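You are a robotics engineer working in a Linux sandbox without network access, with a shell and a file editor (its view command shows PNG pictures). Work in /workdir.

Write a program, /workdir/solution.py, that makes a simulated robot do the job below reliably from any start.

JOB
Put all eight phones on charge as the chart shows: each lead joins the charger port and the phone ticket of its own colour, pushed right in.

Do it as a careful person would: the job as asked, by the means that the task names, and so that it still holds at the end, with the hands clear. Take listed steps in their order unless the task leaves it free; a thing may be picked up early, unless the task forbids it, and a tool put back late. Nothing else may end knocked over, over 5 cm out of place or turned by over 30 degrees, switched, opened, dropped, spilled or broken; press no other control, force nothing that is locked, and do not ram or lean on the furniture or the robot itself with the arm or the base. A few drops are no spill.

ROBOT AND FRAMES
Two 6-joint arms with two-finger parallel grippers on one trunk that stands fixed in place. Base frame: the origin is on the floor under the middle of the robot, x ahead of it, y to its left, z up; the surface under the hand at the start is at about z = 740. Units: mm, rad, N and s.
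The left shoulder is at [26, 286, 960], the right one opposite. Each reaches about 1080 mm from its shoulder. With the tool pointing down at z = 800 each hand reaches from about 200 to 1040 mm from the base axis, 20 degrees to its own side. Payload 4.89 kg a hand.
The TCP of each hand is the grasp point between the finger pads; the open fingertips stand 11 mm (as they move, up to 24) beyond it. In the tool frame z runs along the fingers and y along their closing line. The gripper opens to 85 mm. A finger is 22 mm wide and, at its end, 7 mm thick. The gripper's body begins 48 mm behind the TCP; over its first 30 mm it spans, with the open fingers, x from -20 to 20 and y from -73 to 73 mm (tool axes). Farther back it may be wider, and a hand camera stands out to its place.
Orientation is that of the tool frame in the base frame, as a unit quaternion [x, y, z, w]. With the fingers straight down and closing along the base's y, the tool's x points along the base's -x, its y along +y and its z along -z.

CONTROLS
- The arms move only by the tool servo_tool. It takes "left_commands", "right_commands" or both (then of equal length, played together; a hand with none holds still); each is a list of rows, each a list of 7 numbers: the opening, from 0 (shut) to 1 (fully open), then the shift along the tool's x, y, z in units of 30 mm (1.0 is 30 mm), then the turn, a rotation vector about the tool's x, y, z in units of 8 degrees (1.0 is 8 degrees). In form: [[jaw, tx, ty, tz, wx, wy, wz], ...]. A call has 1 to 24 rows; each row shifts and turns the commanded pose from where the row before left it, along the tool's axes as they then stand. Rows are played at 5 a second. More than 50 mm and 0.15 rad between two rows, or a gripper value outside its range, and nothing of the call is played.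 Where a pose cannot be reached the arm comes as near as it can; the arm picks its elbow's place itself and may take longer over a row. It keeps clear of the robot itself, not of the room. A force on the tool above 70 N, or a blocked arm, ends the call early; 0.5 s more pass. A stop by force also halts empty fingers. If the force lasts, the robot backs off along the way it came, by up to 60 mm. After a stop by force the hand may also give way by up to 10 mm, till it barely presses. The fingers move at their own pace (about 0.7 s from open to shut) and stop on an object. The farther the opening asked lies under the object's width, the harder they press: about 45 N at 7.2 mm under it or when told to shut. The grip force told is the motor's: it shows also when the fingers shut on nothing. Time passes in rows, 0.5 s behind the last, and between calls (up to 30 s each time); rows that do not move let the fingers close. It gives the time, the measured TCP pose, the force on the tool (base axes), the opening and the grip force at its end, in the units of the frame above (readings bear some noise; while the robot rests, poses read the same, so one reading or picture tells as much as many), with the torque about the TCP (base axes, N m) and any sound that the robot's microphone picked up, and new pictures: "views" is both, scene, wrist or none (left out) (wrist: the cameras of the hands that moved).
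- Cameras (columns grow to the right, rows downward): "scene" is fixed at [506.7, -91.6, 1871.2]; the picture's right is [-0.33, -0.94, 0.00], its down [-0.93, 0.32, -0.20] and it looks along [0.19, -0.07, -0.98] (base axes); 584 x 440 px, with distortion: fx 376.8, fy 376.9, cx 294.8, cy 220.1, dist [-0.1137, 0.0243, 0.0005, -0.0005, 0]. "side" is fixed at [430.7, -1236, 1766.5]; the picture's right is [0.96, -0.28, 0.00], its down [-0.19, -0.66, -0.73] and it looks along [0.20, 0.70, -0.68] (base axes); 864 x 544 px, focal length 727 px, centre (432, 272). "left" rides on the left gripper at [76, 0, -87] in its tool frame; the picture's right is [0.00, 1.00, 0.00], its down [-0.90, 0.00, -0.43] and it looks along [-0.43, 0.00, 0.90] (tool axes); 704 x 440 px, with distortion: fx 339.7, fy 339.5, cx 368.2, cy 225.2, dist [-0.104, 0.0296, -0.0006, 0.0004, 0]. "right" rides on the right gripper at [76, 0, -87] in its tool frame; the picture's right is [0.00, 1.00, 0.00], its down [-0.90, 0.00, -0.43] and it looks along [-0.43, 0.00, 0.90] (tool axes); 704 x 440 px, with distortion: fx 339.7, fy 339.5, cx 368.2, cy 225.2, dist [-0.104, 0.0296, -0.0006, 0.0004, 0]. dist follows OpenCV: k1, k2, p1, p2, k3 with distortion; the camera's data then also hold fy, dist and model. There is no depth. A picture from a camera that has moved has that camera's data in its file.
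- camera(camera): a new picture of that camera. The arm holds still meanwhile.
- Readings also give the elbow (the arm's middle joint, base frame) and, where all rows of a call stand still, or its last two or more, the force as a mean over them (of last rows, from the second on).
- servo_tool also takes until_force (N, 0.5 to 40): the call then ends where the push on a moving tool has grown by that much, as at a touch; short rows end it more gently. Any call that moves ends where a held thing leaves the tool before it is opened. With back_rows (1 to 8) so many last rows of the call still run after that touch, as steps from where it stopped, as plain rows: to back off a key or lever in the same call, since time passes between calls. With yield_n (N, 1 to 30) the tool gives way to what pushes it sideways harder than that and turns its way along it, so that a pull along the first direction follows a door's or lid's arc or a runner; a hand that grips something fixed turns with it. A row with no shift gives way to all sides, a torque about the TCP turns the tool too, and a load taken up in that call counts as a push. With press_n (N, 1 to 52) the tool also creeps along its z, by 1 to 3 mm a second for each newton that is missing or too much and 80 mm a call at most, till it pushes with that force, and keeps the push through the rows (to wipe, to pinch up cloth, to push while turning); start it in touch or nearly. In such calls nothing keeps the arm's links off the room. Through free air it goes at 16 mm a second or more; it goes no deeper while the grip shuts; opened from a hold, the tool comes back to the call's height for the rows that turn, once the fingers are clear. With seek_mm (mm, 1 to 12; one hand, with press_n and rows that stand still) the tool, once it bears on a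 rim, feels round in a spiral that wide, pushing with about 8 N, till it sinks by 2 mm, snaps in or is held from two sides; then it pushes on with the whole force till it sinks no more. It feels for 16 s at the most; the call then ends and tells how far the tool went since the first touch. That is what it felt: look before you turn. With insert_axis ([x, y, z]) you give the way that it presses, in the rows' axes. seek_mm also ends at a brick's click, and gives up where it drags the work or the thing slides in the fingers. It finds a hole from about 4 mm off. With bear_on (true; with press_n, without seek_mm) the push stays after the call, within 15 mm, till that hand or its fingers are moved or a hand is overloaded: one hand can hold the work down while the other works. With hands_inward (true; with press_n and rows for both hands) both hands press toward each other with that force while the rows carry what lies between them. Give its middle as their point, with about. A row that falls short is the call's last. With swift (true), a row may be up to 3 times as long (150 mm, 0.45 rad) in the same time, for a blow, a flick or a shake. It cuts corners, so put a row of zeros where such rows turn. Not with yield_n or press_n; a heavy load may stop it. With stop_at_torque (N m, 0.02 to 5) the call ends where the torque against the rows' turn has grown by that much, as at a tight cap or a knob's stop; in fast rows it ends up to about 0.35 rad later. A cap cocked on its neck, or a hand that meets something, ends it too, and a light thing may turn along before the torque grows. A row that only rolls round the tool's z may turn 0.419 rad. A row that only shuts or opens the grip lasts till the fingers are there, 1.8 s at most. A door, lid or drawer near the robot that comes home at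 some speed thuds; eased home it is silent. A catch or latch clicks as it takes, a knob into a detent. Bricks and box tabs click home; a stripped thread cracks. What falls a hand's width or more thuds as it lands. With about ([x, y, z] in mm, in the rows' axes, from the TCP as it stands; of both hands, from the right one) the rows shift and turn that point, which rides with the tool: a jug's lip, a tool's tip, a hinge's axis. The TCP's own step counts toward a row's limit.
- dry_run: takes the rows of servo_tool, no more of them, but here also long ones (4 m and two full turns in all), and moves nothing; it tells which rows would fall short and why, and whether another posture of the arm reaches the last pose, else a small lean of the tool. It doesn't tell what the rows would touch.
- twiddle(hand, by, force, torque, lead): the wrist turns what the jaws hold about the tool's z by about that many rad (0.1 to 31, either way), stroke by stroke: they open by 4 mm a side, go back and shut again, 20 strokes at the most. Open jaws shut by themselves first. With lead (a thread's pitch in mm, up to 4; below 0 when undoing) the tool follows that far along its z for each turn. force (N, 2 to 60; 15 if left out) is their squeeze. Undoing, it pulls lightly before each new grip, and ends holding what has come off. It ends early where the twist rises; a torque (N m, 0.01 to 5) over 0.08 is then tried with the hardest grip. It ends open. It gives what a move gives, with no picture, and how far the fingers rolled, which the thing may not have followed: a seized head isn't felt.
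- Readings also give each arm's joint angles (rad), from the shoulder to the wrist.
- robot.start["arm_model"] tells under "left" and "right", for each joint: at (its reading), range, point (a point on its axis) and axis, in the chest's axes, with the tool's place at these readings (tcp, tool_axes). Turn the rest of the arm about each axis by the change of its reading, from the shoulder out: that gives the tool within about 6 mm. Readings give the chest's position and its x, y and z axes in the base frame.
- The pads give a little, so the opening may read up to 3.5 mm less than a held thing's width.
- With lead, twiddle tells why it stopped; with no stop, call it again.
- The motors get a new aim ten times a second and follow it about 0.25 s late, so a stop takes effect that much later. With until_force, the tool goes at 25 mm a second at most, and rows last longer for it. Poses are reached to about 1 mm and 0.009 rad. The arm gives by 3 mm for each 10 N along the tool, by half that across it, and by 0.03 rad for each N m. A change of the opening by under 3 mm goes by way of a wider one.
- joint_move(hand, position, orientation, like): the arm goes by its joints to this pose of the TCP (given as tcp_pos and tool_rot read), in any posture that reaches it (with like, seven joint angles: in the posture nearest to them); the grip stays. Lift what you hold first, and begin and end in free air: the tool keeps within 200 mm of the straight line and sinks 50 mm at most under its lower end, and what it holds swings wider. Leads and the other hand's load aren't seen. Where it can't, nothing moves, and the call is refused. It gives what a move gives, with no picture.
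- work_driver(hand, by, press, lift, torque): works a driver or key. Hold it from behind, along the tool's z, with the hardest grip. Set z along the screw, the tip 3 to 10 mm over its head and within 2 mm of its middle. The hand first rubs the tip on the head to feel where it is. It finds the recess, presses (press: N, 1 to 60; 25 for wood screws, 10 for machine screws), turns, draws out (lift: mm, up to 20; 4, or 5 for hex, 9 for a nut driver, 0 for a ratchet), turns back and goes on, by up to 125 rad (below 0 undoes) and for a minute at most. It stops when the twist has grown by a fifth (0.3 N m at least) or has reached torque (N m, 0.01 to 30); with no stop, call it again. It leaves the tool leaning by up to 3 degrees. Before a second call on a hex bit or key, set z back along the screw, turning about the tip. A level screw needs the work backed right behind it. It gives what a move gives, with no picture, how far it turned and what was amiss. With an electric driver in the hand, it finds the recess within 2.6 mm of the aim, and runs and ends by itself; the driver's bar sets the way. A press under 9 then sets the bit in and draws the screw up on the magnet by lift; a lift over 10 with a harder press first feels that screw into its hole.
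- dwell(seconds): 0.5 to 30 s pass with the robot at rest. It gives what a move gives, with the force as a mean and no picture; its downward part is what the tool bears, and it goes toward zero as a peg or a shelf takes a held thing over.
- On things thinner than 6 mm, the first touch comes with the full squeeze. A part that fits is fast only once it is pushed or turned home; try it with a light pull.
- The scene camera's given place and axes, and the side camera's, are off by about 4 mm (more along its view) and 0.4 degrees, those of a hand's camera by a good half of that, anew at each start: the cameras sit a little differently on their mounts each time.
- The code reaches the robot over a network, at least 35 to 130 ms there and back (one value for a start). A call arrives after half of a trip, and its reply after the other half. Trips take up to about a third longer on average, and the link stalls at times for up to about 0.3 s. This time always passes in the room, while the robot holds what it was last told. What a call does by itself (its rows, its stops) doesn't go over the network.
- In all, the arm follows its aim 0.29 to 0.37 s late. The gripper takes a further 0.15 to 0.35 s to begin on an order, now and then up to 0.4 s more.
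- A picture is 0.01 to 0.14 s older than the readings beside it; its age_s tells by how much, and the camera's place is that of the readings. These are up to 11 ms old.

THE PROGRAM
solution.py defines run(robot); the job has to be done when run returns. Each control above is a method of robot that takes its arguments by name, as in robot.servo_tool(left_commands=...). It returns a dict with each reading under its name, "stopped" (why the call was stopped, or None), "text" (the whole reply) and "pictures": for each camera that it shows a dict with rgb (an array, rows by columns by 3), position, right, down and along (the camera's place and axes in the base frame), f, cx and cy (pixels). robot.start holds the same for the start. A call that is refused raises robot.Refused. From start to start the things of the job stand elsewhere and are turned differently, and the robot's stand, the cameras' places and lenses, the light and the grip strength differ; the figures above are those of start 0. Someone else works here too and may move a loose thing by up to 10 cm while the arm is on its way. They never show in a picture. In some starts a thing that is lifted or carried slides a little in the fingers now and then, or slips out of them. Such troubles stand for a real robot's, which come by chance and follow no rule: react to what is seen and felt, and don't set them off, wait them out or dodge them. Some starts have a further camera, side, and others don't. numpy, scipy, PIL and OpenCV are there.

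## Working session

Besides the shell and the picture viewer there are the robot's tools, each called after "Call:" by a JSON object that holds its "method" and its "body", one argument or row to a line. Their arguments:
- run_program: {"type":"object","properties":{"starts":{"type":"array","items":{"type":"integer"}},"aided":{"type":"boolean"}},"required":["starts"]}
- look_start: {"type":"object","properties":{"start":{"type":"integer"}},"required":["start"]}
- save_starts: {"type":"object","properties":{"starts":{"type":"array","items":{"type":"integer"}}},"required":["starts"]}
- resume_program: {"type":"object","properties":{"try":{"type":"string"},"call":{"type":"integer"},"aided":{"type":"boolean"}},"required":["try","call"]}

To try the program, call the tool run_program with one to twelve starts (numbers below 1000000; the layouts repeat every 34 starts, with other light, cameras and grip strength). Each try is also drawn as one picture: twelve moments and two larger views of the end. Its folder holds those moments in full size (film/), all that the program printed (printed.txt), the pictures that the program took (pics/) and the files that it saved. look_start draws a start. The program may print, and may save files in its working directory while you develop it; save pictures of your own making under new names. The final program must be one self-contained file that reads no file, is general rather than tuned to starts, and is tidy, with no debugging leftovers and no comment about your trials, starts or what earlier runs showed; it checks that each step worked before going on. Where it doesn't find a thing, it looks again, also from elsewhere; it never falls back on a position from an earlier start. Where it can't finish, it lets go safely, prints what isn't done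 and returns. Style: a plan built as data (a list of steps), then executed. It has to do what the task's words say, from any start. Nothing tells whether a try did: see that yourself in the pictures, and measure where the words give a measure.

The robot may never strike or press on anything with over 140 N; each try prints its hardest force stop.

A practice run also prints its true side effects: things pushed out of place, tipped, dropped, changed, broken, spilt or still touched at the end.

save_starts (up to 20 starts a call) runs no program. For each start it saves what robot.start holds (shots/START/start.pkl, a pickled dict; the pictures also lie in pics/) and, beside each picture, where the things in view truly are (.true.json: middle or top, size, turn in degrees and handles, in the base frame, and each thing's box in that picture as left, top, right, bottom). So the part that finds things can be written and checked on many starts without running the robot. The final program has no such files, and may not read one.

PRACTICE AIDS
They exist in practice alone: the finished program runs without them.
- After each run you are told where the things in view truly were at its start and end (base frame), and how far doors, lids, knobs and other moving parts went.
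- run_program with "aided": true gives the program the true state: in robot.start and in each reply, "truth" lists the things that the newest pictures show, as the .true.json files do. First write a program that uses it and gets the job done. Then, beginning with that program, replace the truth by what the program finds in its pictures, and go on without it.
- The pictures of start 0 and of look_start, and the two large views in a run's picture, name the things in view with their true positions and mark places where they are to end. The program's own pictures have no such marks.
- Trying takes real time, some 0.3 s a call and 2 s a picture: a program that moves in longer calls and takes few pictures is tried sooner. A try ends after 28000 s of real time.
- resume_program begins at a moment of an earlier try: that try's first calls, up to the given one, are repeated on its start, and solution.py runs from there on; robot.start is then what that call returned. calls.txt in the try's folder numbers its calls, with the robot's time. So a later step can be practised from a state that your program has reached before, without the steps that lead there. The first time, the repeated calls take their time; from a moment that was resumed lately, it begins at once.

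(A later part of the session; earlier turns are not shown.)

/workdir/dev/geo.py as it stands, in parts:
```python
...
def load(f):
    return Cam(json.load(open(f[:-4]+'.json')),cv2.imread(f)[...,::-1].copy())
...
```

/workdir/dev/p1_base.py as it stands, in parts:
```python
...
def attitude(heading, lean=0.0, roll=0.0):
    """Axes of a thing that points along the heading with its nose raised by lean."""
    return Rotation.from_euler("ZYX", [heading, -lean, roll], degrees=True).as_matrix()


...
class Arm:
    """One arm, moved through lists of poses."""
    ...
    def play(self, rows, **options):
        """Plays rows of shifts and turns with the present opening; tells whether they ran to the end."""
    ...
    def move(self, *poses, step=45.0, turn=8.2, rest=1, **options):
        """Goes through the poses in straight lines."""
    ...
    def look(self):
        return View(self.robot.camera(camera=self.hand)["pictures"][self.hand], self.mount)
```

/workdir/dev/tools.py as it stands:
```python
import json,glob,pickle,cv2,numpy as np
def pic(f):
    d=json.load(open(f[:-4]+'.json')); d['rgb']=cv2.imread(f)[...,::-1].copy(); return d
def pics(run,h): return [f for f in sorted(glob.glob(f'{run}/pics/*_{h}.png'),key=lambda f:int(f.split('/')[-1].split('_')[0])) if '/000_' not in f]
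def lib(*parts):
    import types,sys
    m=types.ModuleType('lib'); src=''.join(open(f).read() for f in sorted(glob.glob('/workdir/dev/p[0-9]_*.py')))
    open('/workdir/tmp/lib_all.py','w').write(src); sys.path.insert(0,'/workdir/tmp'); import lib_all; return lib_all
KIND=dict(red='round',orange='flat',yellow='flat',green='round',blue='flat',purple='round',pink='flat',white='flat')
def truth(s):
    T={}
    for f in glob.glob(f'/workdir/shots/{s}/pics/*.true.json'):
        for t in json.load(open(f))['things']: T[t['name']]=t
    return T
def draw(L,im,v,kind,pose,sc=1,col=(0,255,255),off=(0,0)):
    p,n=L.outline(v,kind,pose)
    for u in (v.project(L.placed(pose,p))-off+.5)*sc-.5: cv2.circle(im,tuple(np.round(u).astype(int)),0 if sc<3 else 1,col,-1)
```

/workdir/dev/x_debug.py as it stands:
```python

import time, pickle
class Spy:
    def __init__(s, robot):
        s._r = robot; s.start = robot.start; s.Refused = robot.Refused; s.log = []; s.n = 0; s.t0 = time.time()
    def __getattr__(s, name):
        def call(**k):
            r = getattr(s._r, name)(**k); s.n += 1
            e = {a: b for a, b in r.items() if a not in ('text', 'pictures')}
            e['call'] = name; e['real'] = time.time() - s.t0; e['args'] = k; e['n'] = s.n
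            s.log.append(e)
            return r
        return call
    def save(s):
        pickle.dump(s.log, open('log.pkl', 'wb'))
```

```bash
cd /workdir; cat runs/004_start0/solution.py | tail -120; cat tmp/mm.py tmp/up.py; cat tmp/t7.py; cat tmp/t8.py
```

```text
import time, pickle
import numpy as np, cv2
from scipy.spatial.transform import Rotation as Rot

def rot(yaw, tilt=0.0):
    """tool pointing down, camera behind, heading yaw, leaning forward by tilt (deg)"""
    R0=np.diag([-1.,1,-1])
    return Rot.from_euler('z',yaw,degrees=True).as_matrix()@Rot.from_euler('y',-tilt,degrees=True).as_matrix()@R0
class Rig:
    def __init__(s,robot):
        s.r=robot; s.last=dict(robot.start); s.jaw={h:min(1,robot.start[h+'_grip_width']/85) for h in('left','right')}; s.log=[]
    def pose(s,h):
        return np.array(s.last[h+'_tcp_pos'],float),Rot.from_quat(s.last[h+'_tool_rot']).as_matrix()
    def rows(s,p0,R0,p,R,jaw,step=45,turn=0.14):
        w=Rot.from_matrix(R0.T@R).as_rotvec()
        n=int(max(1,np.ceil(np.linalg.norm(p-p0)/step),np.ceil(np.linalg.norm(w)/turn)))
        out=[];Rc=R0;dR=Rot.from_rotvec(w/n).as_matrix()
        for i in range(n):
            out.append([float(jaw)]+[float(x) for x in Rc.T@(p-p0)/n/30]+[float(x) for x in np.degrees(w/n)/8]); Rc=Rc@dR
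        return out
    def servo(s,h,rows,**k):
        t=time.time()
        r=s.r.servo_tool(**{h+'_commands':rows},**k); s.last.update(r); s.log.append(r)
        print('  [%d rows, real %.1fs, t=%.1f]'%(len(rows),time.time()-t,r['time']),r['stopped'],r[h+'_tcp_pos'],r[h+'_contact_force'],r[h+'_grip_width'],r[h+'_grip_force'])
        return r
    def go(s,h,p,R,jaw=None,step=45,**k):
        if jaw is not None: s.jaw[h]=jaw/85
        rows=s.rows(*s.pose(h),np.array(p,float),R,s.jaw[h],step)
        while len(rows)>24: s.servo(h,rows[:24]); rows=rows[24:]
        r=s.servo(h,rows,**k)
        q,Q=s.pose(h)
        print('   err',np.round(q-p,2),np.round(np.degrees(Rot.from_matrix(Q@R.T).as_rotvec()),2))
        return r
    def cam(s,c):
        t=time.time()
        r=s.r.camera(camera=c); s.last.update(r); s.log.append(r)
        print('  [pic real %.1fs]'%(time.time()-t))
        return r
    def save(s):
        pickle.dump(s.log,open('log.pkl','wb'))
def truth(g,name,cam='scene'):
    r=g.cam(cam)
    for t in r['truth']:
        if t['name']==name: print('TRUTH',t); return t
def still(g,h,n=2,**k): return g.servo(h,[[g.jaw[h],0,0,0,0,0,0]]*n,**k)
def pick(g,h,name,back):
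    t=truth(g,name); a=t['yaw']+90; a=(a+180)%360-180
    d=np.array([np.cos(np.radians(a)),np.sin(np.radians(a)),0]); p=np.array(t['centre'])-back*d
    g.go(h,[p[0],p[1],850],rot(a),jaw=30)
    g.go(h,[p[0],p[1],772],rot(a)); still(g,h); g.cam(h)
    r=g.go(h,[p[0],p[1],758],rot(a),until_force=3,step=2); print(r['text'][:0])
    z=g.pose(h)[0][2]
    g.go(h,[p[0],p[1],z+1.5],rot(a)); still(g,h); g.cam(h)
    g.jaw[h]=0; still(g,h,3); g.cam(h)
    q=g.pose(h)[0]
    g.go(h,q+[0,0,60],rot(a)); truth(g,name,'side'); g.cam(h)
    return q[2]
def put(g,h,name,port,dz,tip):
    g.go(h,[port[0]-60,port[1],port[2]+dz+30],rot(0),step=25); truth(g,name,'side')
    g.go(h,[port[0]-tip-4,port[1],port[2]+dz],rot(0),step=25); still(g,h);g.go(h,[port[0]-tip-4,port[1],port[2]+dz],rot(0)); still(g,h);  truth(g,name,h)
    for i in range(8):
        r=g.servo(h,[[0,-1/30,0,0,0,0,0]]*2+[[0]*7]*2,until_force=25)
        print({k:v for k,v in r.items() if 'sound' in k},r[h+'_ft_torque'])
        if r['stopped'] or r[h+'_contact_force'][0]<-20: break
    truth(g,name,h)
    r=still(g,h,2,press_n=25,seek_mm=3,insert_axis=[-1,0,0]); print(r['text'])
    truth(g,name,h)
    g.jaw[h]=28/85; still(g,h,2); g.cam(h)
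    g.go(h,g.pose(h)[0]+[0,0,80],rot(0)); truth(g,name,'side'); g.cam(h)
def run(robot):
    g=Rig(robot); h='right'
    z=pick(g,h,'yellow usb plug',7)
    put(g,h,'yellow usb plug',[774.2,-162.7,770],z-744,22.5)
    z=pick(g,h,'yellow phone plug',7)
    put(g,h,'yellow phone plug',[854.2,-111.4,810.3],z-743.3,20.5)
    g.save()
import sys,cv2,numpy as np
# mm.py out cols scale files...
out=sys.argv[1]; c=int(sys.argv[2]); s=float(sys.argv[3]); fs=sys.argv[4:]
ims=[]
for f in fs:
    im=cv2.imread(f)
    if ims: im=cv2.resize(im,ims[0].shape[1::-1],interpolation=cv2.INTER_CUBIC if s>1 else cv2.INTER_AREA)
    else: im=cv2.resize(im,None,fx=s,fy=s,interpolation=cv2.INTER_CUBIC if s>1 else cv2.INTER_AREA)
    cv2.putText(im,f.split('/')[-1][:-4],(5,18),0,0.55,(0,255,255),2); ims.append(im)
while len(ims)%c: ims.append(np.zeros_like(ims[0]))
cv2.imwrite(out,np.vstack([np.hstack(ims[i:i+c]) for i in range(0,len(ims),c)]))
import sys,cv2
# up.py in out x0 y0 x1 y1 scale
a=sys.argv
im=cv2.imread(a[1]); x0,y0,x1,y1=map(int,a[3:7]); s=float(a[7])
cv2.imwrite(a[2],cv2.resize(im[y0:y1,x0:x1],None,fx=s,fy=s,interpolation=cv2.INTER_CUBIC))
import sys; sys.path.insert(0,'dev')
from p1_base import *
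from tools import *
m=np.load('tmp/x0.npy')[-6:]
def rect(v,o,a,b,wa,wb,ppm):
    A,Bb=np.meshgrid(np.arange(-wa,wa,1/ppm),np.arange(-wb,wb,1/ppm))
    im=sample(v.rgb,v.project(np.array(o)+A[...,None]*np.array(a)+Bb[...,None]*np.array(b))).astype(np.uint8).copy()
    for k in range(-wa,wa): cv2.line(im,((k+wa)*ppm,0),((k+wa)*ppm,6 if k%5 else 14),(0,255,255),1)
    for k in range(-wb,wb): cv2.line(im,(0,(k+wb)*ppm),(6 if k%5 else 14,(k+wb)*ppm),(0,255,255),1)
    return im
def V(n): return View(pic(f'runs/003_start0/pics/{n}_right.png'),m)
v=V('024'); o=[]
o.append(rect(v,[697,-415,748],[0,-1,0],[1,0,0],30,12,12))
o.append(rect(v,[733,-415,746.5],[0,-1,0],[1,0,0],30,12,12))
for n in('028','031'):
    v=V(n)
    for z in(749,744.5): o.append(rect(v,[641,-156,z],[0,1,0],[1,0,0],30,12,12))
cv2.imwrite('tmp/a.png',np.vstack([np.hstack(o[i:i+2]) for i in(0,2,4)])[...,::-1])
# sockets
cal=pickle.load(open('tmp/cal5.pkl','rb'))
from scipy.optimize import minimize
PH=[270,194,118.8,31,-44.5,-119,-195,-270]; Z=[40.3,43.5,40.3,40.3,43.5,40.3,43.5,40.3]
for s,z in cal.items():
    site=Site(z[0],z[1],770,z[2]); vs=[View(pic(f),z[9:15]) for f in pics(f'runs/005_start{s}','right')[3:6]]
    out=[]
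    for y,h in zip(PH,Z):
        if h>42: a=np.arange(12)*np.pi/6; e=np.c_[np.cos(a)*2.3,np.sin(a)*2.3,np.cos(a),np.sin(a)]
        else: e=rectangle_edges(9.6,3.6,.8,1.)
        rim=np.c_[0*e[:,0],e[:,:2]+.4*e[:,2:]]; ins=np.c_[0*e[:,0],e[:,:2]-.6*e[:,2:]]
        def sc(p):
            return -sum((sample(v.rgb.sum(2),v.project(site.to_base(rim+p)))-sample(v.rgb.sum(2),v.project(site.to_base(ins+p)))).mean() for v in vs if v.inside(v.project(site.to_base(np.array([80,y,h]))),20))
        c=min(([80,y+dy,h+dz] for dy in np.arange(-3,3,.4) for dz in np.arange(-2,2,.4)),key=lambda p:sc(np.array(p)))
        r=minimize(sc,c,method='Nelder-Mead',options=dict(initial_simplex=np.array(c)+np.vstack([[0,0,0],.4*np.eye(3)])))
        out.append('%.1f %.1f %.1f (%d)'%(*r.x,-r.fun))
    print(s,' | '.join(out))
import sys,time; sys.path.insert(0,'dev')
from tools import *
L=lib(); globals().update(vars(L))
cal=pickle.load(open('tmp/cal5.pkl','rb'))
ims=[]
for s,z in cal.items():
    site=Site(z[0],z[1],770,z[2]); T=truth(s); r=f'runs/005_start{s}'
    for f,m in [(pics(r,'left')[0],z[3:9])]+[(f,z[9:]) for f in pics(r,'right')[:2]]:
        v=View(pic(f),m); out=[]; t=time.time(); im=v.rgb.astype(np.uint8).copy()
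        for c in COLOURS:
            for q in spot_plugs(v,site,c,('usb',KIND[c])):
                tr=T.get(f"{c} {'usb' if q.kind=='usb' else 'phone'} plug"); e=''
                if tr:
                    sh=SHAPES[q.kind]; d=(placed(q.pose,[(sh.tip-sh.length)/2,0,0])-tr['centre'])@attitude(q.pose[3]); e='(%.0f,%.0f,%.0f)'%(d[0],d[1],wrap(q.pose[3]-90-tr['yaw']))
                out.append(f'{c[:3]}.{q.kind[0]} {q.score:.2f}{e}')
                u=v.project(q.pose[:3]).astype(int); cv2.putText(im,f'{c[:2]}{q.kind[0]}{q.score*100:.0f}',tuple(u),0,.45,(0,0,0),1)
        print(s,' '.join(out),'%.1fs'%(time.time()-t)); ims.append(im[:330])
cv2.imwrite('tmp/a.png',cv2.resize(np.vstack([np.hstack(ims[i:i+3]) for i in range(0,15,3)])[...,::-1],None,fx=.85,fy=.85,interpolation=cv2.INTER_AREA))
```

View /workdir/start0/pics/000_side.png

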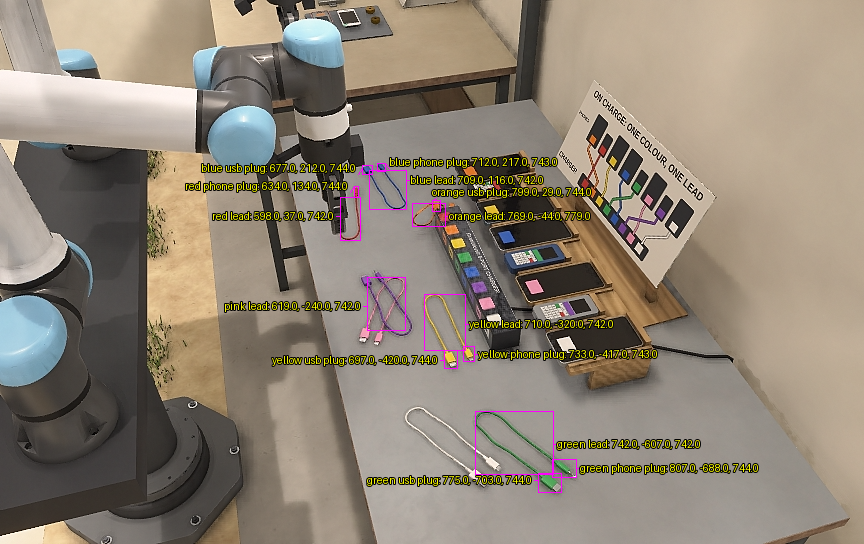

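```bash
cd /workdir; ls runs/004_start0/pics | grep png | head -50; ls runs/005_start27/pics | grep png; ls runs/003_start0/pics | grep png; python tmp/mm.py tmp/a.png 3 0.7 runs/004_start0/pics/0{10,16,24,35,40,53,58,66,77}_*.png
```

```text
000_left.png
000_right.png
000_scene.png
000_side.png
001_scene.png
005_right.png
010_right.png
013_right.png
015_side.png
016_right.png
018_side.png
024_right.png
035_right.png
038_right.png
040_right.png
042_side.png
043_right.png
044_scene.png
048_right.png
053_right.png
055_right.png
057_side.png
058_right.png
061_side.png
066_right.png
077_right.png
080_right.png
082_right.png
084_side.png
085_right.png
000_left.png
000_right.png
000_scene.png
000_side.png
004_left.png
006_left.png
008_left.png
011_left.png
015_right.png
017_right.png
019_right.png
022_right.png
024_right.png
026_right.png
029_right.png
032_right.png
034_right.png
037_right.png
000_left.png
000_right.png
000_scene.png
000_side.png
002_right.png
004_right.png
006_right.png
009_right.png
011_right.png
014_right.png
017_right.png
019_right.png
021_right.png
024_right.png
028_right.png
031_right.png
```

View /workdir/tmp/a.png

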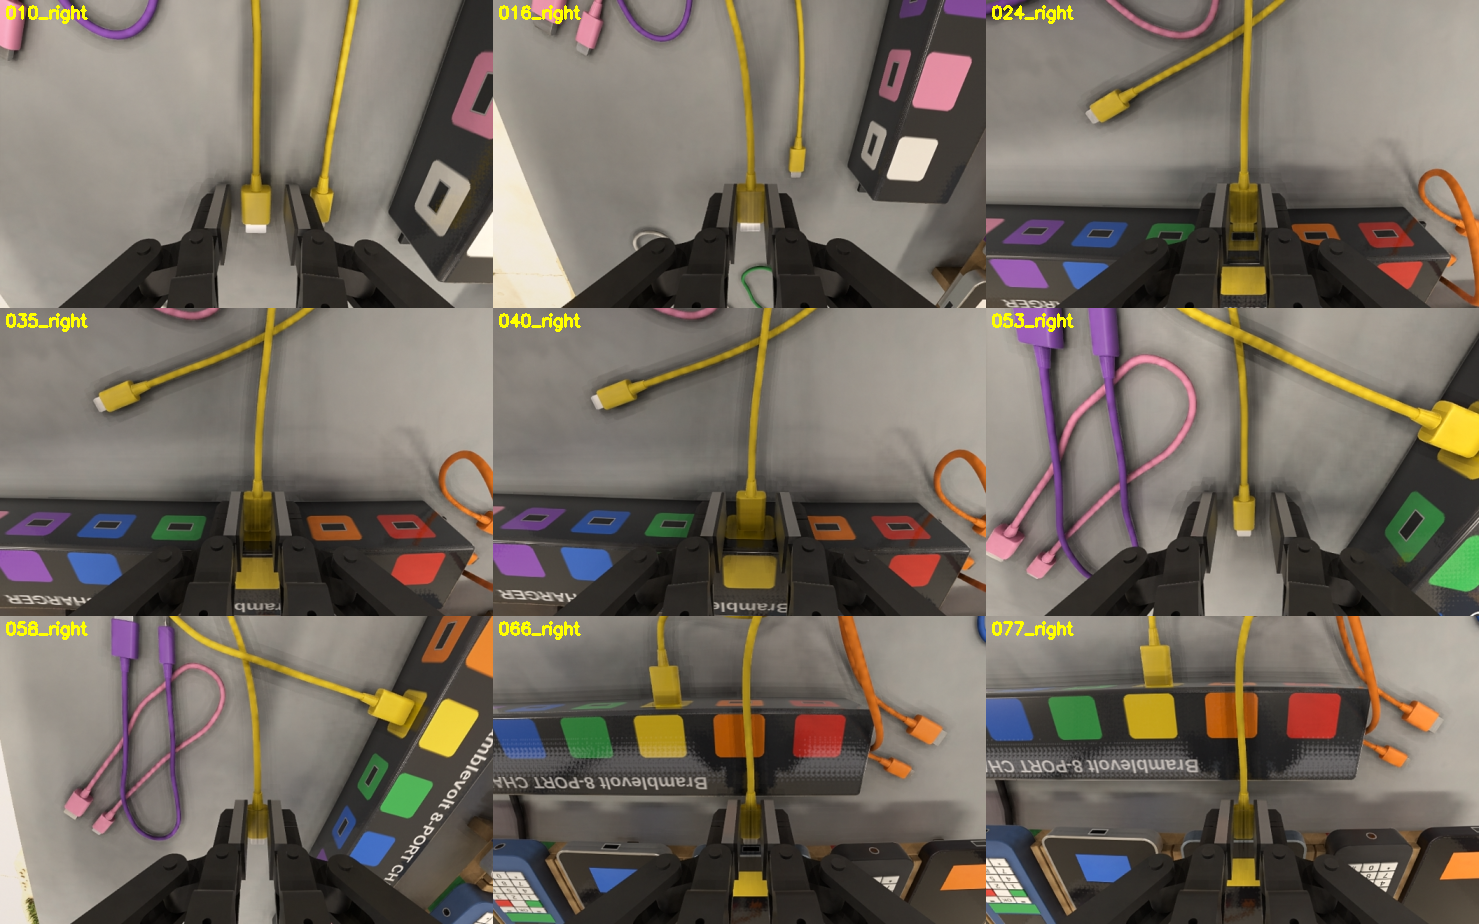

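```bash
cd /workdir; sed -n '20,30p;60,70p' runs/004_start0/calls.txt | cut -c1-200; cat > dev/x_tol.py <<'E'
def run(robot):
    robot=Spy(robot); a=Arm(robot,'right'); a.opening=0
    base=a.pose; print(base.round(1))
    def trial(dy,dz,dh=0,dl=0,F=16):
        p=base+[0,dy,dz,dh,dl,0]
        tip=np.array([TIP,0,-19.0])
        p[:3]+=attitude(*base[3:])@tip-attitude(*p[3:])@tip
        a.move(p); a.move(p)
        q=a.pose
        a.move(p+[17,0,0,0,0,0],step=1.5,rest=0,until_force=F)
        r=a.reading; d=a.pose-q
        print((dy,dz,dh,dl),'in %.1f y %.1f z %.1f'%tuple(d[:3]),r['right_contact_force'],r['stopped'],[v for k,v in r.items() if 'sound' in k])
        a.move(a.pose-[16,0,0,0,0,0],step=3)
    for t in [(0,0),(0,1),(0,2),(0,3),(0,-1),(0,-2),(0,-3),(1,0),(2,0),(3,0),(-1,0),(-2,0),(0,0,4),(0,0,8),(0,0,0,5),(0,0,0,10),(0,0,0,-5),(0,0,0,-10),(0,0)]:
        trial(*t)
    a.look()
    robot.save()
E
(cat dev/p1_base.py dev/x_debug.py dev/x_tol.py; echo "TIP=22.5") > solution.py
```

```text
20 18.8 s servo_tool
21 18.9 s camera
22 20.3 s servo_tool
23 21.8 s servo_tool
24 23.2 s servo_tool
25 24.7 s servo_tool
26 26.2 s servo_tool
27 27.6 s servo_tool
28 29.1 s servo_tool
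29 30.5 s servo_tool
30 30.6 s camera
60 63.1 s servo_tool
61 64.6 s servo_tool
62 66.0 s servo_tool
63 67.5 s servo_tool
64 69.0 s servo_tool
65 70.4 s servo_tool
66 71.9 s servo_tool
67 71.9 s camera
68 88.8 s servo_tool
69 88.9 s camera
70 90.8 s servo_tool
```

Call:
{"method": "resume_program", "body": {
  "try": "004_start0",
  "call": 23
}}

```text
start 0: the program ran to its end; ended at 150 s after 77 calls; force stops 0; side effects: cb yellow lead a is still touched; picture: runs/006_start0/film.png
truly, at the start (base frame, mm): orange lead middle [769.0, -44.0, 779.0]; orange usb plug middle [799.0, 29.0, 744.0], turned -23.0 degrees; orange phone plug middle [832.0, 15.0, 743.0], turned -23.0 degrees; red lead middle [598.0, 37.0, 742.0]; red usb plug middle [598.0, 138.0, 744.0], turned -11.0 degrees; red phone plug middle [634.0, 134.0, 744.0], turned -11.0 degrees; yellow lead middle [710.0, -320.0, 742.0]; yellow usb plug middle [697.0, -420.0, 744.0], turned -176.0 degrees; yellow phone plug middle [733.0, -417.0, 743.0], turned -175.0 degrees; blue lead middle [709.0, 116.0, 742.0]; blue usb plug middle [677.0, 212.0, 744.0], turned 8.0 degrees; blue phone plug middle [712.0, 217.0, 743.0], turned 8.0 degrees; green lead middle [742.0, -607.0, 742.0]; green usb plug middle [775.0, -703.0, 744.0], turned -151.0 degrees; green phone plug middle [807.0, -688.0, 744.0], turned -151.0 degrees; pink lead middle [619.0, -240.0, 742.0]
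truly, at the end (base frame, mm): orange lead middle [769.0, -44.0, 779.0]; orange usb plug middle [799.0, 29.0, 744.0], turned -23.0 degrees; orange phone plug middle [832.0, 15.0, 743.0], turned -23.0 degrees; red lead middle [598.0, 37.0, 742.0]; red usb plug middle [598.0, 138.0, 744.0], turned -11.0 degrees; red phone plug middle [634.0, 134.0, 744.0], turned -11.0 degrees; yellow lead middle [661.0, -152.0, 750.0]; yellow usb plug middle [753.0, -163.0, 772.0], turned -90.0 degrees; yellow phone plug middle [726.0, -229.0, 743.0], turned -146.0 degrees; blue lead middle [709.0, 116.0, 742.0]; blue usb plug middle [677.0, 212.0, 744.0], turned 8.0 degrees; blue phone plug middle [712.0, 217.0, 743.0], turned 8.0 degrees; green lead middle [742.0, -607.0, 742.0]; green usb plug middle [775.0, -703.0, 744.0], turned -151.0 degrees; green phone plug middle [807.0, -688.0, 744.0], turned -151.0 degrees; pink lead middle [618.0, -240.0, 742.0]
he tool changed by as much as was asked; the commanded pose now lies on the row's line, as far along as the tool got []
(2, 0, 0, 0) in 1.5 y 0.5 z -0.4 [-2.1, -0.8, -0.7] stopped in row 7 (right hand): the force on the tool changed by as much as was asked; the commanded pose now lies on the row's line, as far along as the tool got []
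(3, 0, 0, 0) in 1.7 y 0.4 z 0.2 [-2.9, 0.0, 0.4] stopped in row 7 (right hand): the force on the tool changed by as much as was asked; the commanded pose now lies on the row's line, as far along as the tool got []
(-1, 0, 0, 0) in 3.4 y 0.9 z 0.6 [1.2, 1.5, 1.7] stopped in row 5 (right hand): the force on the tool changed by as much as was asked; the commanded pose now lies on the row's line, as far along as the tool got []
(-2, 0, 0, 0) in 1.7 y -0.5 z -0.2 [-1.5, 1.3, 0.0] stopped in row 7 (right hand): the force on the tool changed by as much as was asked; the commanded pose now lies on the row's line, as far along as the tool got []
(0, 0, 4, 0) in 9.6 y 0.8 z 0.2 [-1.2, 0.1, 0.4] stopped in row 12 (right hand): the force on the tool changed by as much as was asked; the commanded pose now lies on the row's line, as far along as the tool got []
(0, 0, 8, 0) in 9.3 y 1.4 z 0.8 [-0.9, -0.8, 1.5] stopped in row 12 (right hand): the force on the tool changed by as much as was asked; the commanded pose now lies on the row's line, as far along as the tool got []
(0, 0, 0, 5) in 10.2 y -0.3 z 0.0 [-1.1, -0.6, 2.8] stopped in row 12 (right hand): the force on the tool changed by as much as was asked; the commanded pose now lies on the row's line, as far along as the tool got []
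(0, 0, 0, 10) in 9.3 y 0.9 z 1.0 [-0.3, 0.4, 1.5] stopped in row 12 (right hand): the force on the tool changed by as much as was asked; the commanded pose now lies on the row's line, as far along as the tool got []
(0, 0, 0, -5) in 9.9 y -0.4 z -1.1 [-1.7, -0.4, -0.4] stopped in row 11 (right hand): the force on the tool changed by as much as was asked; the commanded pose now lies on the row's line, as far along as the tool got []
(0, 0, 0, -10) in 6.5 y 0.1 z 0.3 [-2.1, 0.4, 0.0] stopped in row 11 (right hand): the force on the tool changed by as much as was asked; the commanded pose now lies on the row's line, as far along as the tool got []
(0, 0, 0, 0) in 10.5 y 0.0 z 0.5 [-1.0, 0.1, 0.4] stopped in row 12 (right hand): the force on the tool changed by as much as was asked; the commanded pose now lies on the row's line, as far along as the tool got []
```

```bash
cd /workdir; sed 's/stopped in row/row/; s/(right hand).*//' runs/006_start0/printed.txt; python - <<'E'
import pickle
L=pickle.load(open('runs/006_start0/log.pkl','rb'))
for e in L[:12]: print(e['n'],e['time'],round(e['real'],1),len(e['args'].get('right_commands',[])),e['right_tcp_pos'],e['right_contact_force'],e['stopped'] is not None)
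print(L[2].keys())
E
```

```text
[ 7.519e+02 -1.626e+02  7.922e+02 -5.000e-01 -0.000e+00  3.000e-01]
(0, 0, 0, 0) in 10.3 y 0.5 z 0.5 [-0.2, 0.3, -0.2] row 12 
(0, 1, 0, 0) in 9.9 y 0.4 z -0.9 [-0.1, -0.1, -1.6] row 12 
(0, 2, 0, 0) in 10.3 y 0.7 z -1.5 [-1.5, 0.8, -3.6] row 12 
(0, 3, 0, 0) in 10.5 y -0.1 z -2.4 [-0.9, -0.2, -2.0] row 12 
(0, -1, 0, 0) in 2.6 y 0.8 z -0.4 [-3.7, -0.4, 0.5] row 6 
(0, -2, 0, 0) in 1.3 y 0.2 z -0.6 [-2.4, 0.2, -0.9] row 7 
(0, -3, 0, 0) in 1.7 y 0.1 z -0.8 [-2.7, 0.4, -0.2] row 7 
(1, 0, 0, 0) in 4.0 y 0.0 z 1.1 [0.2, -0.9, 2.7] row 5 
(2, 0, 0, 0) in 1.5 y 0.5 z -0.4 [-2.1, -0.8, -0.7] row 7 
(3, 0, 0, 0) in 1.7 y 0.4 z 0.2 [-2.9, 0.0, 0.4] row 7 
(-1, 0, 0, 0) in 3.4 y 0.9 z 0.6 [1.2, 1.5, 1.7] row 5 
(-2, 0, 0, 0) in 1.7 y -0.5 z -0.2 [-1.5, 1.3, 0.0] row 7 
(0, 0, 4, 0) in 9.6 y 0.8 z 0.2 [-1.2, 0.1, 0.4] row 12 
(0, 0, 8, 0) in 9.3 y 1.4 z 0.8 [-0.9, -0.8, 1.5] row 12 
(0, 0, 0, 5) in 10.2 y -0.3 z 0.0 [-1.1, -0.6, 2.8] row 12 
(0, 0, 0, 10) in 9.3 y 0.9 z 1.0 [-0.3, 0.4, 1.5] row 12 
(0, 0, 0, -5) in 9.9 y -0.4 z -1.1 [-1.7, -0.4, -0.4] row 11 
(0, 0, 0, -10) in 6.5 y 0.1 z 0.3 [-2.1, 0.4, 0.0] row 11 
(0, 0, 0, 0) in 10.5 y 0.0 z 0.5 [-1.0, 0.1, 0.4] row 12 
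1 22.9 1.1 2 [752.0, -162.6, 792.3] [0.0, -0.3, -0.5] False
2 23.9 2.5 2 [751.8, -162.6, 791.3] [-0.1, 0.2, 0.1] False
3 27.1 8.5 12 [762.1, -162.1, 791.8] [-0.2, 0.3, -0.2] True
4 29.2 12.8 7 [746.9, -161.9, 792.8] [0.6, -0.1, 0.2] False
5 30.2 14.5 2 [751.4, -162.5, 793.0] [0.2, 0.2, -0.3] False
6 31.3 16.1 2 [752.3, -163.0, 793.1] [-0.3, -0.2, 0.6] False
7 34.4 21.8 12 [762.2, -162.6, 792.2] [-0.1, -0.1, -1.6] True
8 36.4 26.7 7 [746.1, -163.0, 792.5] [0.4, -0.4, 0.8] False
9 37.7 28.8 2 [752.1, -162.7, 794.4] [-0.7, 0.6, 1.5] False
10 38.8 30.2 2 [752.0, -162.7, 794.3] [0.0, 0.5, 0.2] False
11 41.9 36.2 12 [762.3, -162.0, 792.8] [-1.5, 0.8, -3.6] True
12 44.0 40.1 7 [746.8, -162.3, 794.3] [0.1, -0.5, 0.3] False
dict_keys(['stopped', 'time', 'left_tcp_pos', 'left_tool_rot', 'left_contact_force', 'left_ft_torque', 'left_grip_width', 'left_grip_force', 'left_joint angles', 'left_elbow', 'right_tcp_pos', 'right_tool_rot', 'right_contact_force', 'right_ft_torque', 'right_grip_width', 'right_grip_force', 'right_joint angles', 'right_elbow', "right joints allow a turn about the tool's z of", 'chest position', 'chest axes', 'heard', 'stopped in row 12 (right hand)', 'call', 'real', 'args', 'n'])
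```

```bash
cd /workdir; grep -n camera runs/004_start0/calls.txt | tr '\n' ';'; sed -n '50,58p' runs/004_start0/calls.txt; cat > dev/x_tol.py <<'E'
def run(robot):
    robot=Spy(robot); a=Arm(robot,'right'); a.opening=0
    base=a.pose; print(base.round(1))
    def trial(dy,dz,dh=0,dl=0,F=16,seek=0):
        p=base+[0,dy,dz,dh,dl,0]
        tip=np.array([TIP,0,-19.0])
        p[:3]+=attitude(*base[3:])@tip-attitude(*p[3:])@tip
        a.move(p); a.move(p)
        q=a.pose; t=a.reading['time']
        if seek:
            a.move(p+[6,0,0,0,0,0],step=1.5,rest=0,until_force=4)
            a.play([np.zeros(6)]*2,press_n=F,seek_mm=seek,insert_axis=[-1,0,0]); print(a.reading['text'][:400].split('left_tcp')[0])
        else: a.move(p+[17,0,0,0,0,0],step=1.5,rest=0,until_force=F)
        r=a.reading; d=a.pose-q
        print((dy,dz,dh,dl,seek),'from',(q-base)[:3].round(1),'to',(a.pose-base)[:3].round(1),r['right_contact_force'],r['stopped'] and r['stopped'][:18],r.get('heard'),'%.1fs'%(r['time']-t))
        a.move(a.pose-[14,0,0,0,0,0],step=3)
    for t in [(0,0),(0,1),(0,2),(0,-1),(0,-2),(1,0),(2,0),(-1,0),(-2,0),(0,0,0,5),(0,0,0,-5),(0,0,5,0)]:
        trial(*t)
    a.look()
    for t in [(0,0),(0,-2.5),(2.5,0),(0,3),(-2,-2)]:
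        trial(*t,seek=4)
    a.look()
    robot.save()
E
(cat dev/p1_base.py dev/x_debug.py dev/x_tol.py; echo "TIP=20.5") > solution.py
```

```text
1:1 0.1 s camera;5:5 5.2 s camera;9:9 9.0 s camera;11:11 10.7 s camera;13:13 11.8 s camera;14:14 11.9 s camera;16:16 14.8 s camera;21:21 18.9 s camera;30:30 30.6 s camera;32:32 38.9 s camera;34:34 40.4 s camera;36:36 41.7 s camera;37:37 41.7 s camera;38:38 41.8 s camera;42:42 46.7 s camera;46:46 50.5 s camera;48:48 52.2 s camera;50:50 53.3 s camera;51:51 53.4 s camera;53:53 56.1 s camera;58:58 60.2 s camera;67:67 71.9 s camera;69:69 88.9 s camera;71:71 90.8 s camera;73:73 91.9 s camera;74:74 92.0 s camera;50 53.3 s camera
51 53.4 s camera
52 56.1 s servo_tool
53 56.1 s camera
54 57.2 s servo_tool
55 58.3 s servo_tool
56 59.1 s servo_tool
57 60.2 s servo_tool
58 60.2 s camera
```

Call:
{"method": "resume_program", "body": {
  "try": "004_start0",
  "call": 57
}}

```text
start 0: the program ran to its end; ended at 254 s after 75 calls; force stops 0; side effects: cb yellow lead b is still touched; picture: runs/007_start0/film.png
truly, at the start (base frame, mm): orange lead middle [769.0, -44.0, 779.0]; orange usb plug middle [799.0, 29.0, 744.0], turned -23.0 degrees; orange phone plug middle [832.0, 15.0, 743.0], turned -23.0 degrees; red lead middle [598.0, 37.0, 742.0]; red usb plug middle [598.0, 138.0, 744.0], turned -11.0 degrees; red phone plug middle [634.0, 134.0, 744.0], turned -11.0 degrees; yellow lead middle [710.0, -320.0, 742.0]; yellow usb plug middle [697.0, -420.0, 744.0], turned -176.0 degrees; yellow phone plug middle [733.0, -417.0, 743.0], turned -175.0 degrees; blue lead middle [709.0, 116.0, 742.0]; blue usb plug middle [677.0, 212.0, 744.0], turned 8.0 degrees; blue phone plug middle [712.0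, 217.0, 743.0], turned 8.0 degrees; green lead middle [742.0, -607.0, 742.0]; green usb plug middle [775.0, -703.0, 744.0], turned -151.0 degrees; green phone plug middle [807.0, -688.0, 744.0], turned -151.0 degrees; pink lead middle [619.0, -240.0, 742.0]
truly, at the end (base frame, mm): orange lead middle [769.0, -44.0, 778.0]; orange usb plug middle [799.0, 29.0, 744.0], turned -23.0 degrees; orange phone plug middle [832.0, 15.0, 743.0], turned -23.0 degrees; red lead middle [598.0, 37.0, 742.0]; red usb plug middle [598.0, 138.0, 744.0], turned -11.0 degrees; red phone plug middle [634.0, 134.0, 744.0], turned -11.0 degrees; yellow lead middle [731.0, -105.0, 797.0]; yellow usb plug middle [768.0, -162.0, 770.0], turned -90.0 degrees; yellow phone plug middle [836.0, -117.0, 815.0], turned -90.0 degrees; blue lead middle [709.0, 116.0, 742.0]; blue usb plug middle [677.0, 212.0, 744.0], turned 8.0 degrees; blue phone plug middle [712.0, 217.0, 743.0], turned 8.0 degrees; green lead middle [742.0, -607.0, 742.0]; green usb plug middle [775.0, -703.0, 744.0], turned -151.0 degrees; green phone plug middle [807.0, -688.0, 744.0], turned -151.0 degrees; pink lead middle [618.0, -240.0, 742.0]
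[ 8.302e+02 -1.112e+02  8.319e+02 -7.000e-01  1.000e-01 -1.000e-01]
(0, 0, 0, 0, 0) from [0. 0. 0.] to [11.4  0.2  0.2] [-14.8, 0.4, 2.8] None snap 3.1s
(0, 1, 0, 0, 0) from [-0.5 -0.4  0.3] to [11.3  0.2  0.8] [-3.3, -0.7, -0.7] stopped in row 12  None 3.0s
(0, 2, 0, 0, 0) from [ 0.4 -0.3  2.2] to [11.5  0.   1.2] [-1.1, 0.8, -0.8] stopped in row 12  None 3.3s
(0, -1, 0, 0, 0) from [-0.1  0.1 -0.2] to [11.3  0.4  0. ] [-1.7, -0.2, 3.5] stopped in row 12  None 3.1s
(0, -2, 0, 0, 0) from [ 0.2  0.3 -2. ] to [11.2  0.  -0.1] [0.3, 0.6, 0.8] stopped in row 12  None 2.9s
(1, 0, 0, 0, 0) from [ 0.5  1.  -0.2] to [11.1  0.8  0.1] [-0.7, -0.6, 0.2] stopped in row 12  None 3.2s
(2, 0, 0, 0, 0) from [ 0.   1.1 -0.1] to [11.1  1.5  0. ] [-3.3, -4.5, 0.5] stopped in row 12  None 3.0s
(-1, 0, 0, 0, 0) from [-0.4  0.4 -0.1] to [11.2 -0.1 -0.2] [-2.6, 2.6, 1.0] stopped in row 12  None 3.1s
(-2, 0, 0, 0, 0) from [-0.1 -0.8  0. ] to [11.3 -0.8 -0.1] [-1.0, 0.7, 0.2] stopped in row 12  None 3.6s
(0, 0, 0, 5, 0) from [-1.6  0.1 -1.8] to [ 9.4 -0.4 -1.9] [-2.5, -0.5, 0.4] stopped in row 12  None 3.2s
(0, 0, 0, -5, 0) from [1.8 0.  1.1] to [13.2 -0.3  1.3] [-1.6, -0.1, -0.8] stopped in row 12  None 3.3s
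(0, 0, 5, 0, 0) from [-0.2 -2.  -0.1] to [10.9 -1.6 -0.1] [-3.0, 2.4, -0.2] stopped in row 12  None 3.3s
time: 164.2

(0, 0, 0, 0, 4) from [0.4 0.3 0. ] to [11.1  1.7  8.8] [-9.1, 2.2, -1.4] None None 16.1s
time: 187.3

(0, -2.5, 0, 0, 4) from [ 0.2  0.2 -0.7] to [11.7 -2.3  7.5] [-8.5, 1.3, -1.1] None None 19.1s
time: 208.5

(2.5, 0, 0, 0, 4) from [ 0.   0.9 -0.2] to [12.9 -1.5  2.7] [-1.5, 0.3, -0.8] stopped in row 2 ( None 17.2s
time: 227.2

(0, 3, 0, 0, 4) from [-0.6 -0.4  2.9] to [11.4  2.6 12. ] [-6.1, -2.6, -0.8] None None 14.7s
time: 252.3

(-2, -2, 0, 0, 4) from [ 0.3 -1.8 -1.3] to [11.  -5.   3.3] [-6.8, 1.0, -0.5] None None 21.1s
```

```bash
cd /workdir; cat runs/007_start0/printed.txt
```

```text
[ 8.302e+02 -1.112e+02  8.319e+02 -7.000e-01  1.000e-01 -1.000e-01]
(0, 0, 0, 0, 0) from [0. 0. 0.] to [11.4  0.2  0.2] [-14.8, 0.4, 2.8] None snap 3.1s
(0, 1, 0, 0, 0) from [-0.5 -0.4  0.3] to [11.3  0.2  0.8] [-3.3, -0.7, -0.7] stopped in row 12  None 3.0s
(0, 2, 0, 0, 0) from [ 0.4 -0.3  2.2] to [11.5  0.   1.2] [-1.1, 0.8, -0.8] stopped in row 12  None 3.3s
(0, -1, 0, 0, 0) from [-0.1  0.1 -0.2] to [11.3  0.4  0. ] [-1.7, -0.2, 3.5] stopped in row 12  None 3.1s
(0, -2, 0, 0, 0) from [ 0.2  0.3 -2. ] to [11.2  0.  -0.1] [0.3, 0.6, 0.8] stopped in row 12  None 2.9s
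(1, 0, 0, 0, 0) from [ 0.5  1.  -0.2] to [11.1  0.8  0.1] [-0.7, -0.6, 0.2] stopped in row 12  None 3.2s
(2, 0, 0, 0, 0) from [ 0.   1.1 -0.1] to [11.1  1.5  0. ] [-3.3, -4.5, 0.5] stopped in row 12  None 3.0s
(-1, 0, 0, 0, 0) from [-0.4  0.4 -0.1] to [11.2 -0.1 -0.2] [-2.6, 2.6, 1.0] stopped in row 12  None 3.1s
(-2, 0, 0, 0, 0) from [-0.1 -0.8  0. ] to [11.3 -0.8 -0.1] [-1.0, 0.7, 0.2] stopped in row 12  None 3.6s
(0, 0, 0, 5, 0) from [-1.6  0.1 -1.8] to [ 9.4 -0.4 -1.9] [-2.5, -0.5, 0.4] stopped in row 12  None 3.2s
(0, 0, 0, -5, 0) from [1.8 0.  1.1] to [13.2 -0.3  1.3] [-1.6, -0.1, -0.8] stopped in row 12  None 3.3s
(0, 0, 5, 0, 0) from [-0.2 -2.  -0.1] to [10.9 -1.6 -0.1] [-3.0, 2.4, -0.2] stopped in row 12  None 3.3s
time: 164.2

(0, 0, 0, 0, 4) from [0.4 0.3 0. ] to [11.1  1.7  8.8] [-9.1, 2.2, -1.4] None None 16.1s
time: 187.3

(0, -2.5, 0, 0, 4) from [ 0.2  0.2 -0.7] to [11.7 -2.3  7.5] [-8.5, 1.3, -1.1] None None 19.1s
time: 208.5

(2.5, 0, 0, 0, 4) from [ 0.   0.9 -0.2] to [12.9 -1.5  2.7] [-1.5, 0.3, -0.8] stopped in row 2 ( None 17.2s
time: 227.2

(0, 3, 0, 0, 4) from [-0.6 -0.4  2.9] to [11.4  2.6 12. ] [-6.1, -2.6, -0.8] None None 14.7s
time: 252.3

(-2, -2, 0, 0, 4) from [ 0.3 -1.8 -1.3] to [11.  -5.   3.3] [-6.8, 1.0, -0.5] None None 21.1s
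```

```bash
cd /workdir; python - <<'E'
import pickle
for r in ('006','007'):
  L=pickle.load(open(f'runs/{r}_start0/log.pkl','rb'))
  print(r,[(e['n'],e['heard']) for e in L if e.get('heard')])
  print([(e['n'],e['right_contact_force'][0]) for e in L if e['n']%4==0 and 'right_contact_force' in e])
L=pickle.load(open(f'runs/004_start0/log.pkl','rb'))
print([(e['time'],e['heard'],e.get('right_contact_force'),e['right_tcp_pos']) for e in L if e.get('heard')])
E
cat > dev/x_tol.py <<'E'
def run(robot):
    robot=Spy(robot); a=Arm(robot,'right'); a.opening=0
    base=a.pose; print(base.round(1))
    def trial(dy,dz,dh=0,dl=0,F=16,seek=0):
        p=base+[0,dy,dz,dh,dl,0]
        a.move(p); a.move(p); a.move(p)
        q=a.pose; t=a.reading['time']
        if seek:
            a.move(p+[6,0,0,0,0,0],step=1.5,rest=0,until_force=4)
            a.play([np.zeros(6)]*2,press_n=F,seek_mm=seek,insert_axis=[-1,0,0]); print({k:v for k,v in a.reading.items() if 'left' not in k and 'right_' not in k and k not in('text','pictures')})
        else: a.move(p+[15,0,0,0,0,0],step=1.5,rest=0,until_force=F)
        r=a.reading; d=a.pose-base
        print((dy,dz,seek),'from',(q-base)[:3].round(1),'to',(a.pose-base)[:3].round(1),r['right_contact_force'],r['stopped'] and r['stopped'][:18],r.get('heard'),'%.1fs'%(r['time']-t))
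        if d[0]>7: return True
        a.move(a.pose-[5,0,0,0,0,0],step=3)
    for t in TESTS:
        if trial(*t[:2],seek=t[2]): break
    a.look()
    robot.save()
E
(cat dev/p1_base.py dev/x_debug.py dev/x_tol.py; echo "TESTS=[(0,s*d,0) for d in (3,2.5,2,1.5,1,.5) for s in (1,-1)]") > solution.py
```

```text
006 [(3, 'snap'), (4, 'pop'), (7, 'snap'), (8, 'pop'), (11, 'snap'), (12, 'pop'), (15, 'snap'), (16, 'pop'), (51, 'snap'), (52, 'pop'), (55, 'snap'), (56, 'pop'), (59, 'snap'), (60, 'pop'), (63, 'snap'), (64, 'pop'), (67, 'snap'), (68, 'pop'), (75, 'snap'), (76, 'pop')]
[(4, 0.6), (8, 0.4), (12, 0.1), (16, -0.9), (20, 0.6), (24, 0.0), (28, -0.1), (32, -0.3), (36, 0.8), (40, 0.8), (44, -0.9), (48, 0.4), (52, -0.1), (56, 0.1), (60, 0.4), (64, -0.9), (68, -0.9), (72, 0.0), (76, 0.2)]
007 [(3, 'snap')]
[(4, 0.3), (8, -0.5), (12, 0.4), (16, 1.4), (20, 0.4), (24, 0.4), (28, 2.6), (32, 1.6), (36, 0.4), (40, 1.3), (44, -0.9), (48, 1.6), (52, -0.7), (56, -2.2), (60, 0.1), (64, -0.3), (68, -6.1), (72, -0.8)]
[(30.5, 'snap', [-9.7, -1.4, 2.8], [761.2, -162.4, 791.6]), (69.0, 'snap', [-7.5, 0.5, 0.4], [840.4, -110.8, 832.4])]
```

Call:
{"method": "resume_program", "body": {
  "try": "004_start0",
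  "call": 57
}}

```text
start 0: the program ran to its end; ended at 93 s after 25 calls; force stops 0; side effects: cb yellow lead b is still touched; picture: runs/008_start0/film.png
truly, at the start (base frame, mm): orange lead middle [769.0, -44.0, 779.0]; orange usb plug middle [799.0, 29.0, 744.0], turned -23.0 degrees; orange phone plug middle [832.0, 15.0, 743.0], turned -23.0 degrees; red lead middle [598.0, 37.0, 742.0]; red usb plug middle [598.0, 138.0, 744.0], turned -11.0 degrees; red phone plug middle [634.0, 134.0, 744.0], turned -11.0 degrees; yellow lead middle [710.0, -320.0, 742.0]; yellow usb plug middle [697.0, -420.0, 744.0], turned -176.0 degrees; yellow phone plug middle [733.0, -417.0, 743.0], turned -175.0 degrees; blue lead middle [709.0, 116.0, 742.0]; blue usb plug middle [677.0, 212.0, 744.0], turned 8.0 degrees; blue phone plug middle [712.0, 217.0, 743.0], turned 8.0 degrees; green lead middle [742.0, -607.0, 742.0]; green usb plug middle [775.0, -703.0, 744.0], turned -151.0 degrees; green phone plug middle [807.0, -688.0, 744.0], turned -151.0 degrees; pink lead middle [619.0, -240.0, 742.0]
truly, at the end (base frame, mm): orange lead middle [769.0, -44.0, 779.0]; orange usb plug middle [799.0, 29.0, 744.0], turned -23.0 degrees; orange phone plug middle [832.0, 15.0, 743.0], turned -23.0 degrees; red lead middle [598.0, 37.0, 742.0]; red usb plug middle [598.0, 138.0, 744.0], turned -11.0 degrees; red phone plug middle [634.0, 134.0, 744.0], turned -11.0 degrees; yellow lead middle [742.0, -104.0, 798.0]; yellow usb plug middle [768.0, -162.0, 770.0], turned -90.0 degrees; yellow phone plug middle [849.0, -111.0, 811.0], turned -91.0 degrees; blue lead middle [709.0, 116.0, 742.0]; blue usb plug middle [677.0, 212.0, 744.0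], turned 8.0 degrees; blue phone plug middle [712.0, 217.0, 743.0], turned 8.0 degrees; green lead middle [742.0, -607.0, 742.0]; green usb plug middle [775.0, -703.0, 744.0], turned -151.0 degrees; green phone plug middle [807.0, -688.0, 744.0], turned -151.0 degrees; pink lead middle [618.0, -240.0, 742.0]
[ 8.302e+02 -1.112e+02  8.319e+02 -7.000e-01  1.000e-01 -1.000e-01]
(0, 3, 0) from [-0.1  0.   3. ] to [5.  0.1 2.6] [-4.3, -1.0, 0.0] stopped in row 9 ( None 2.4s
(0, -3, 0) from [-0.2 -0.4 -2.9] to [ 5.   1.  -3.2] [-4.0, 0.4, -0.4] stopped in row 9 ( None 2.5s
(0, 2.5, 0) from [ 0.3 -0.2  2.6] to [5.  0.3 2.2] [-2.7, 0.6, 0.9] stopped in row 9 ( None 2.3s
(0, -2.5, 0) from [-0.1 -0.2 -2.1] to [ 5.1 -0.3 -2.5] [-3.1, -0.5, -0.7] stopped in row 9 ( None 2.3s
(0, 2, 0) from [-0.3  0.3  1.4] to [11.4  0.2  0. ] [-8.9, 0.4, -1.4] None snap 2.8s
```

```bash
cd /workdir; (cat dev/p1_base.py dev/x_debug.py dev/x_tol.py; echo "TESTS=[(3,0,0),(-3,0,0),(2.5,0,0),(-2.5,0,0),(1.5,-3.2,5)]") > solution.py
```

```text
(no output)
```

Call:
{"method": "resume_program", "body": {
  "try": "004_start0",
  "call": 57
}}

```text
start 0: the program ran to its end; ended at 102 s after 26 calls; force stops 0; side effects: cb yellow lead b is still touched; picture: runs/009_start0/film.png
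truly, at the start (base frame, mm): orange lead middle [769.0, -44.0, 779.0]; orange usb plug middle [799.0, 29.0, 744.0], turned -23.0 degrees; orange phone plug middle [832.0, 15.0, 743.0], turned -23.0 degrees; red lead middle [598.0, 37.0, 742.0]; red usb plug middle [598.0, 138.0, 744.0], turned -11.0 degrees; red phone plug middle [634.0, 134.0, 744.0], turned -11.0 degrees; yellow lead middle [710.0, -320.0, 742.0]; yellow usb plug middle [697.0, -420.0, 744.0], turned -176.0 degrees; yellow phone plug middle [733.0, -417.0, 743.0], turned -175.0 degrees; blue lead middle [709.0, 116.0, 742.0]; blue usb plug middle [677.0, 212.0, 744.0], turned 8.0 degrees; blue phone plug middle [712.0, 217.0, 743.0], turned 8.0 degrees; green lead middle [742.0, -607.0, 742.0]; green usb plug middle [775.0, -703.0, 744.0], turned -151.0 degrees; green phone plug middle [807.0, -688.0, 744.0], turned -151.0 degrees; pink lead middle [619.0, -240.0, 742.0]
truly, at the end (base frame, mm): orange lead middle [769.0, -44.0, 779.0]; orange usb plug middle [799.0, 29.0, 744.0], turned -23.0 degrees; orange phone plug middle [832.0, 15.0, 743.0], turned -23.0 degrees; red lead middle [598.0, 37.0, 742.0]; red usb plug middle [598.0, 138.0, 744.0], turned -11.0 degrees; red phone plug middle [634.0, 134.0, 744.0], turned -11.0 degrees; yellow lead middle [742.0, -103.0, 793.0]; yellow usb plug middle [768.0, -162.0, 770.0], turned -90.0 degrees; yellow phone plug middle [849.0, -110.0, 802.0], turned -91.0 degrees; blue lead middle [709.0, 116.0, 742.0]; blue usb plug middle [677.0, 212.0, 744.0], turned 8.0 degrees; blue phone plug middle [712.0, 217.0, 743.0], turned 8.0 degrees; green lead middle [742.0, -607.0, 742.0]; green usb plug middle [775.0, -703.0, 744.0], turned -151.0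 degrees; green phone plug middle [807.0, -688.0, 744.0], turned -151.0 degrees; pink lead middle [618.0, -240.0, 742.0]
[ 8.302e+02 -1.112e+02  8.319e+02 -7.000e-01  1.000e-01 -1.000e-01]
(3, 0, 0) from [ 0.9  3.  -0.1] to [5.1 3.6 0. ] [-2.7, 0.2, -0.3] stopped in row 9 ( None 2.3s
(-3, 0, 0) from [-0.6 -3.   0.7] to [ 4.8 -2.4 -1. ] [-2.0, 0.2, 0.5] stopped in row 9 ( None 2.4s
(2.5, 0, 0) from [-0.5  3.4 -1.3] to [ 5.1  3.3 -0.3] [-2.4, -0.4, -1.0] stopped in row 10  None 2.6s
(-2.5, 0, 0) from [ 0.  -2.   0.5] to [ 5.2 -1.7 -0.6] [-4.2, -0.5, 0.0] stopped in row 9 ( None 2.4s
{'stopped': 'stopped in row 2 (right hand): it sank and bears again, or is held from two sides; the commanded pose is now the measured one', 'time': 102.2, "right joints allow a turn about the tool's z of": [2.793, -3.142], 'the right tool went since the first touch': [6.7, -0.3, -5.4], 'chest position': [-0.1, -0.1, 960.0], 'chest axes': [[1.0, 0.0, 0.0001], [0.0, 1.0, 0.0], [-0.0001, 0.0, 1.0]], 'stopped in row 2 (right hand)': 'it sank and bears again, or is held from two sides; the commanded pose is now the measured one'}
(1.5, -3.2, 5) from [ 0.3  1.3 -3.5] to [11.8  1.8 -8.6] [-3.2, 0.4, 0.4] stopped in row 2 ( None 11.8s
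```

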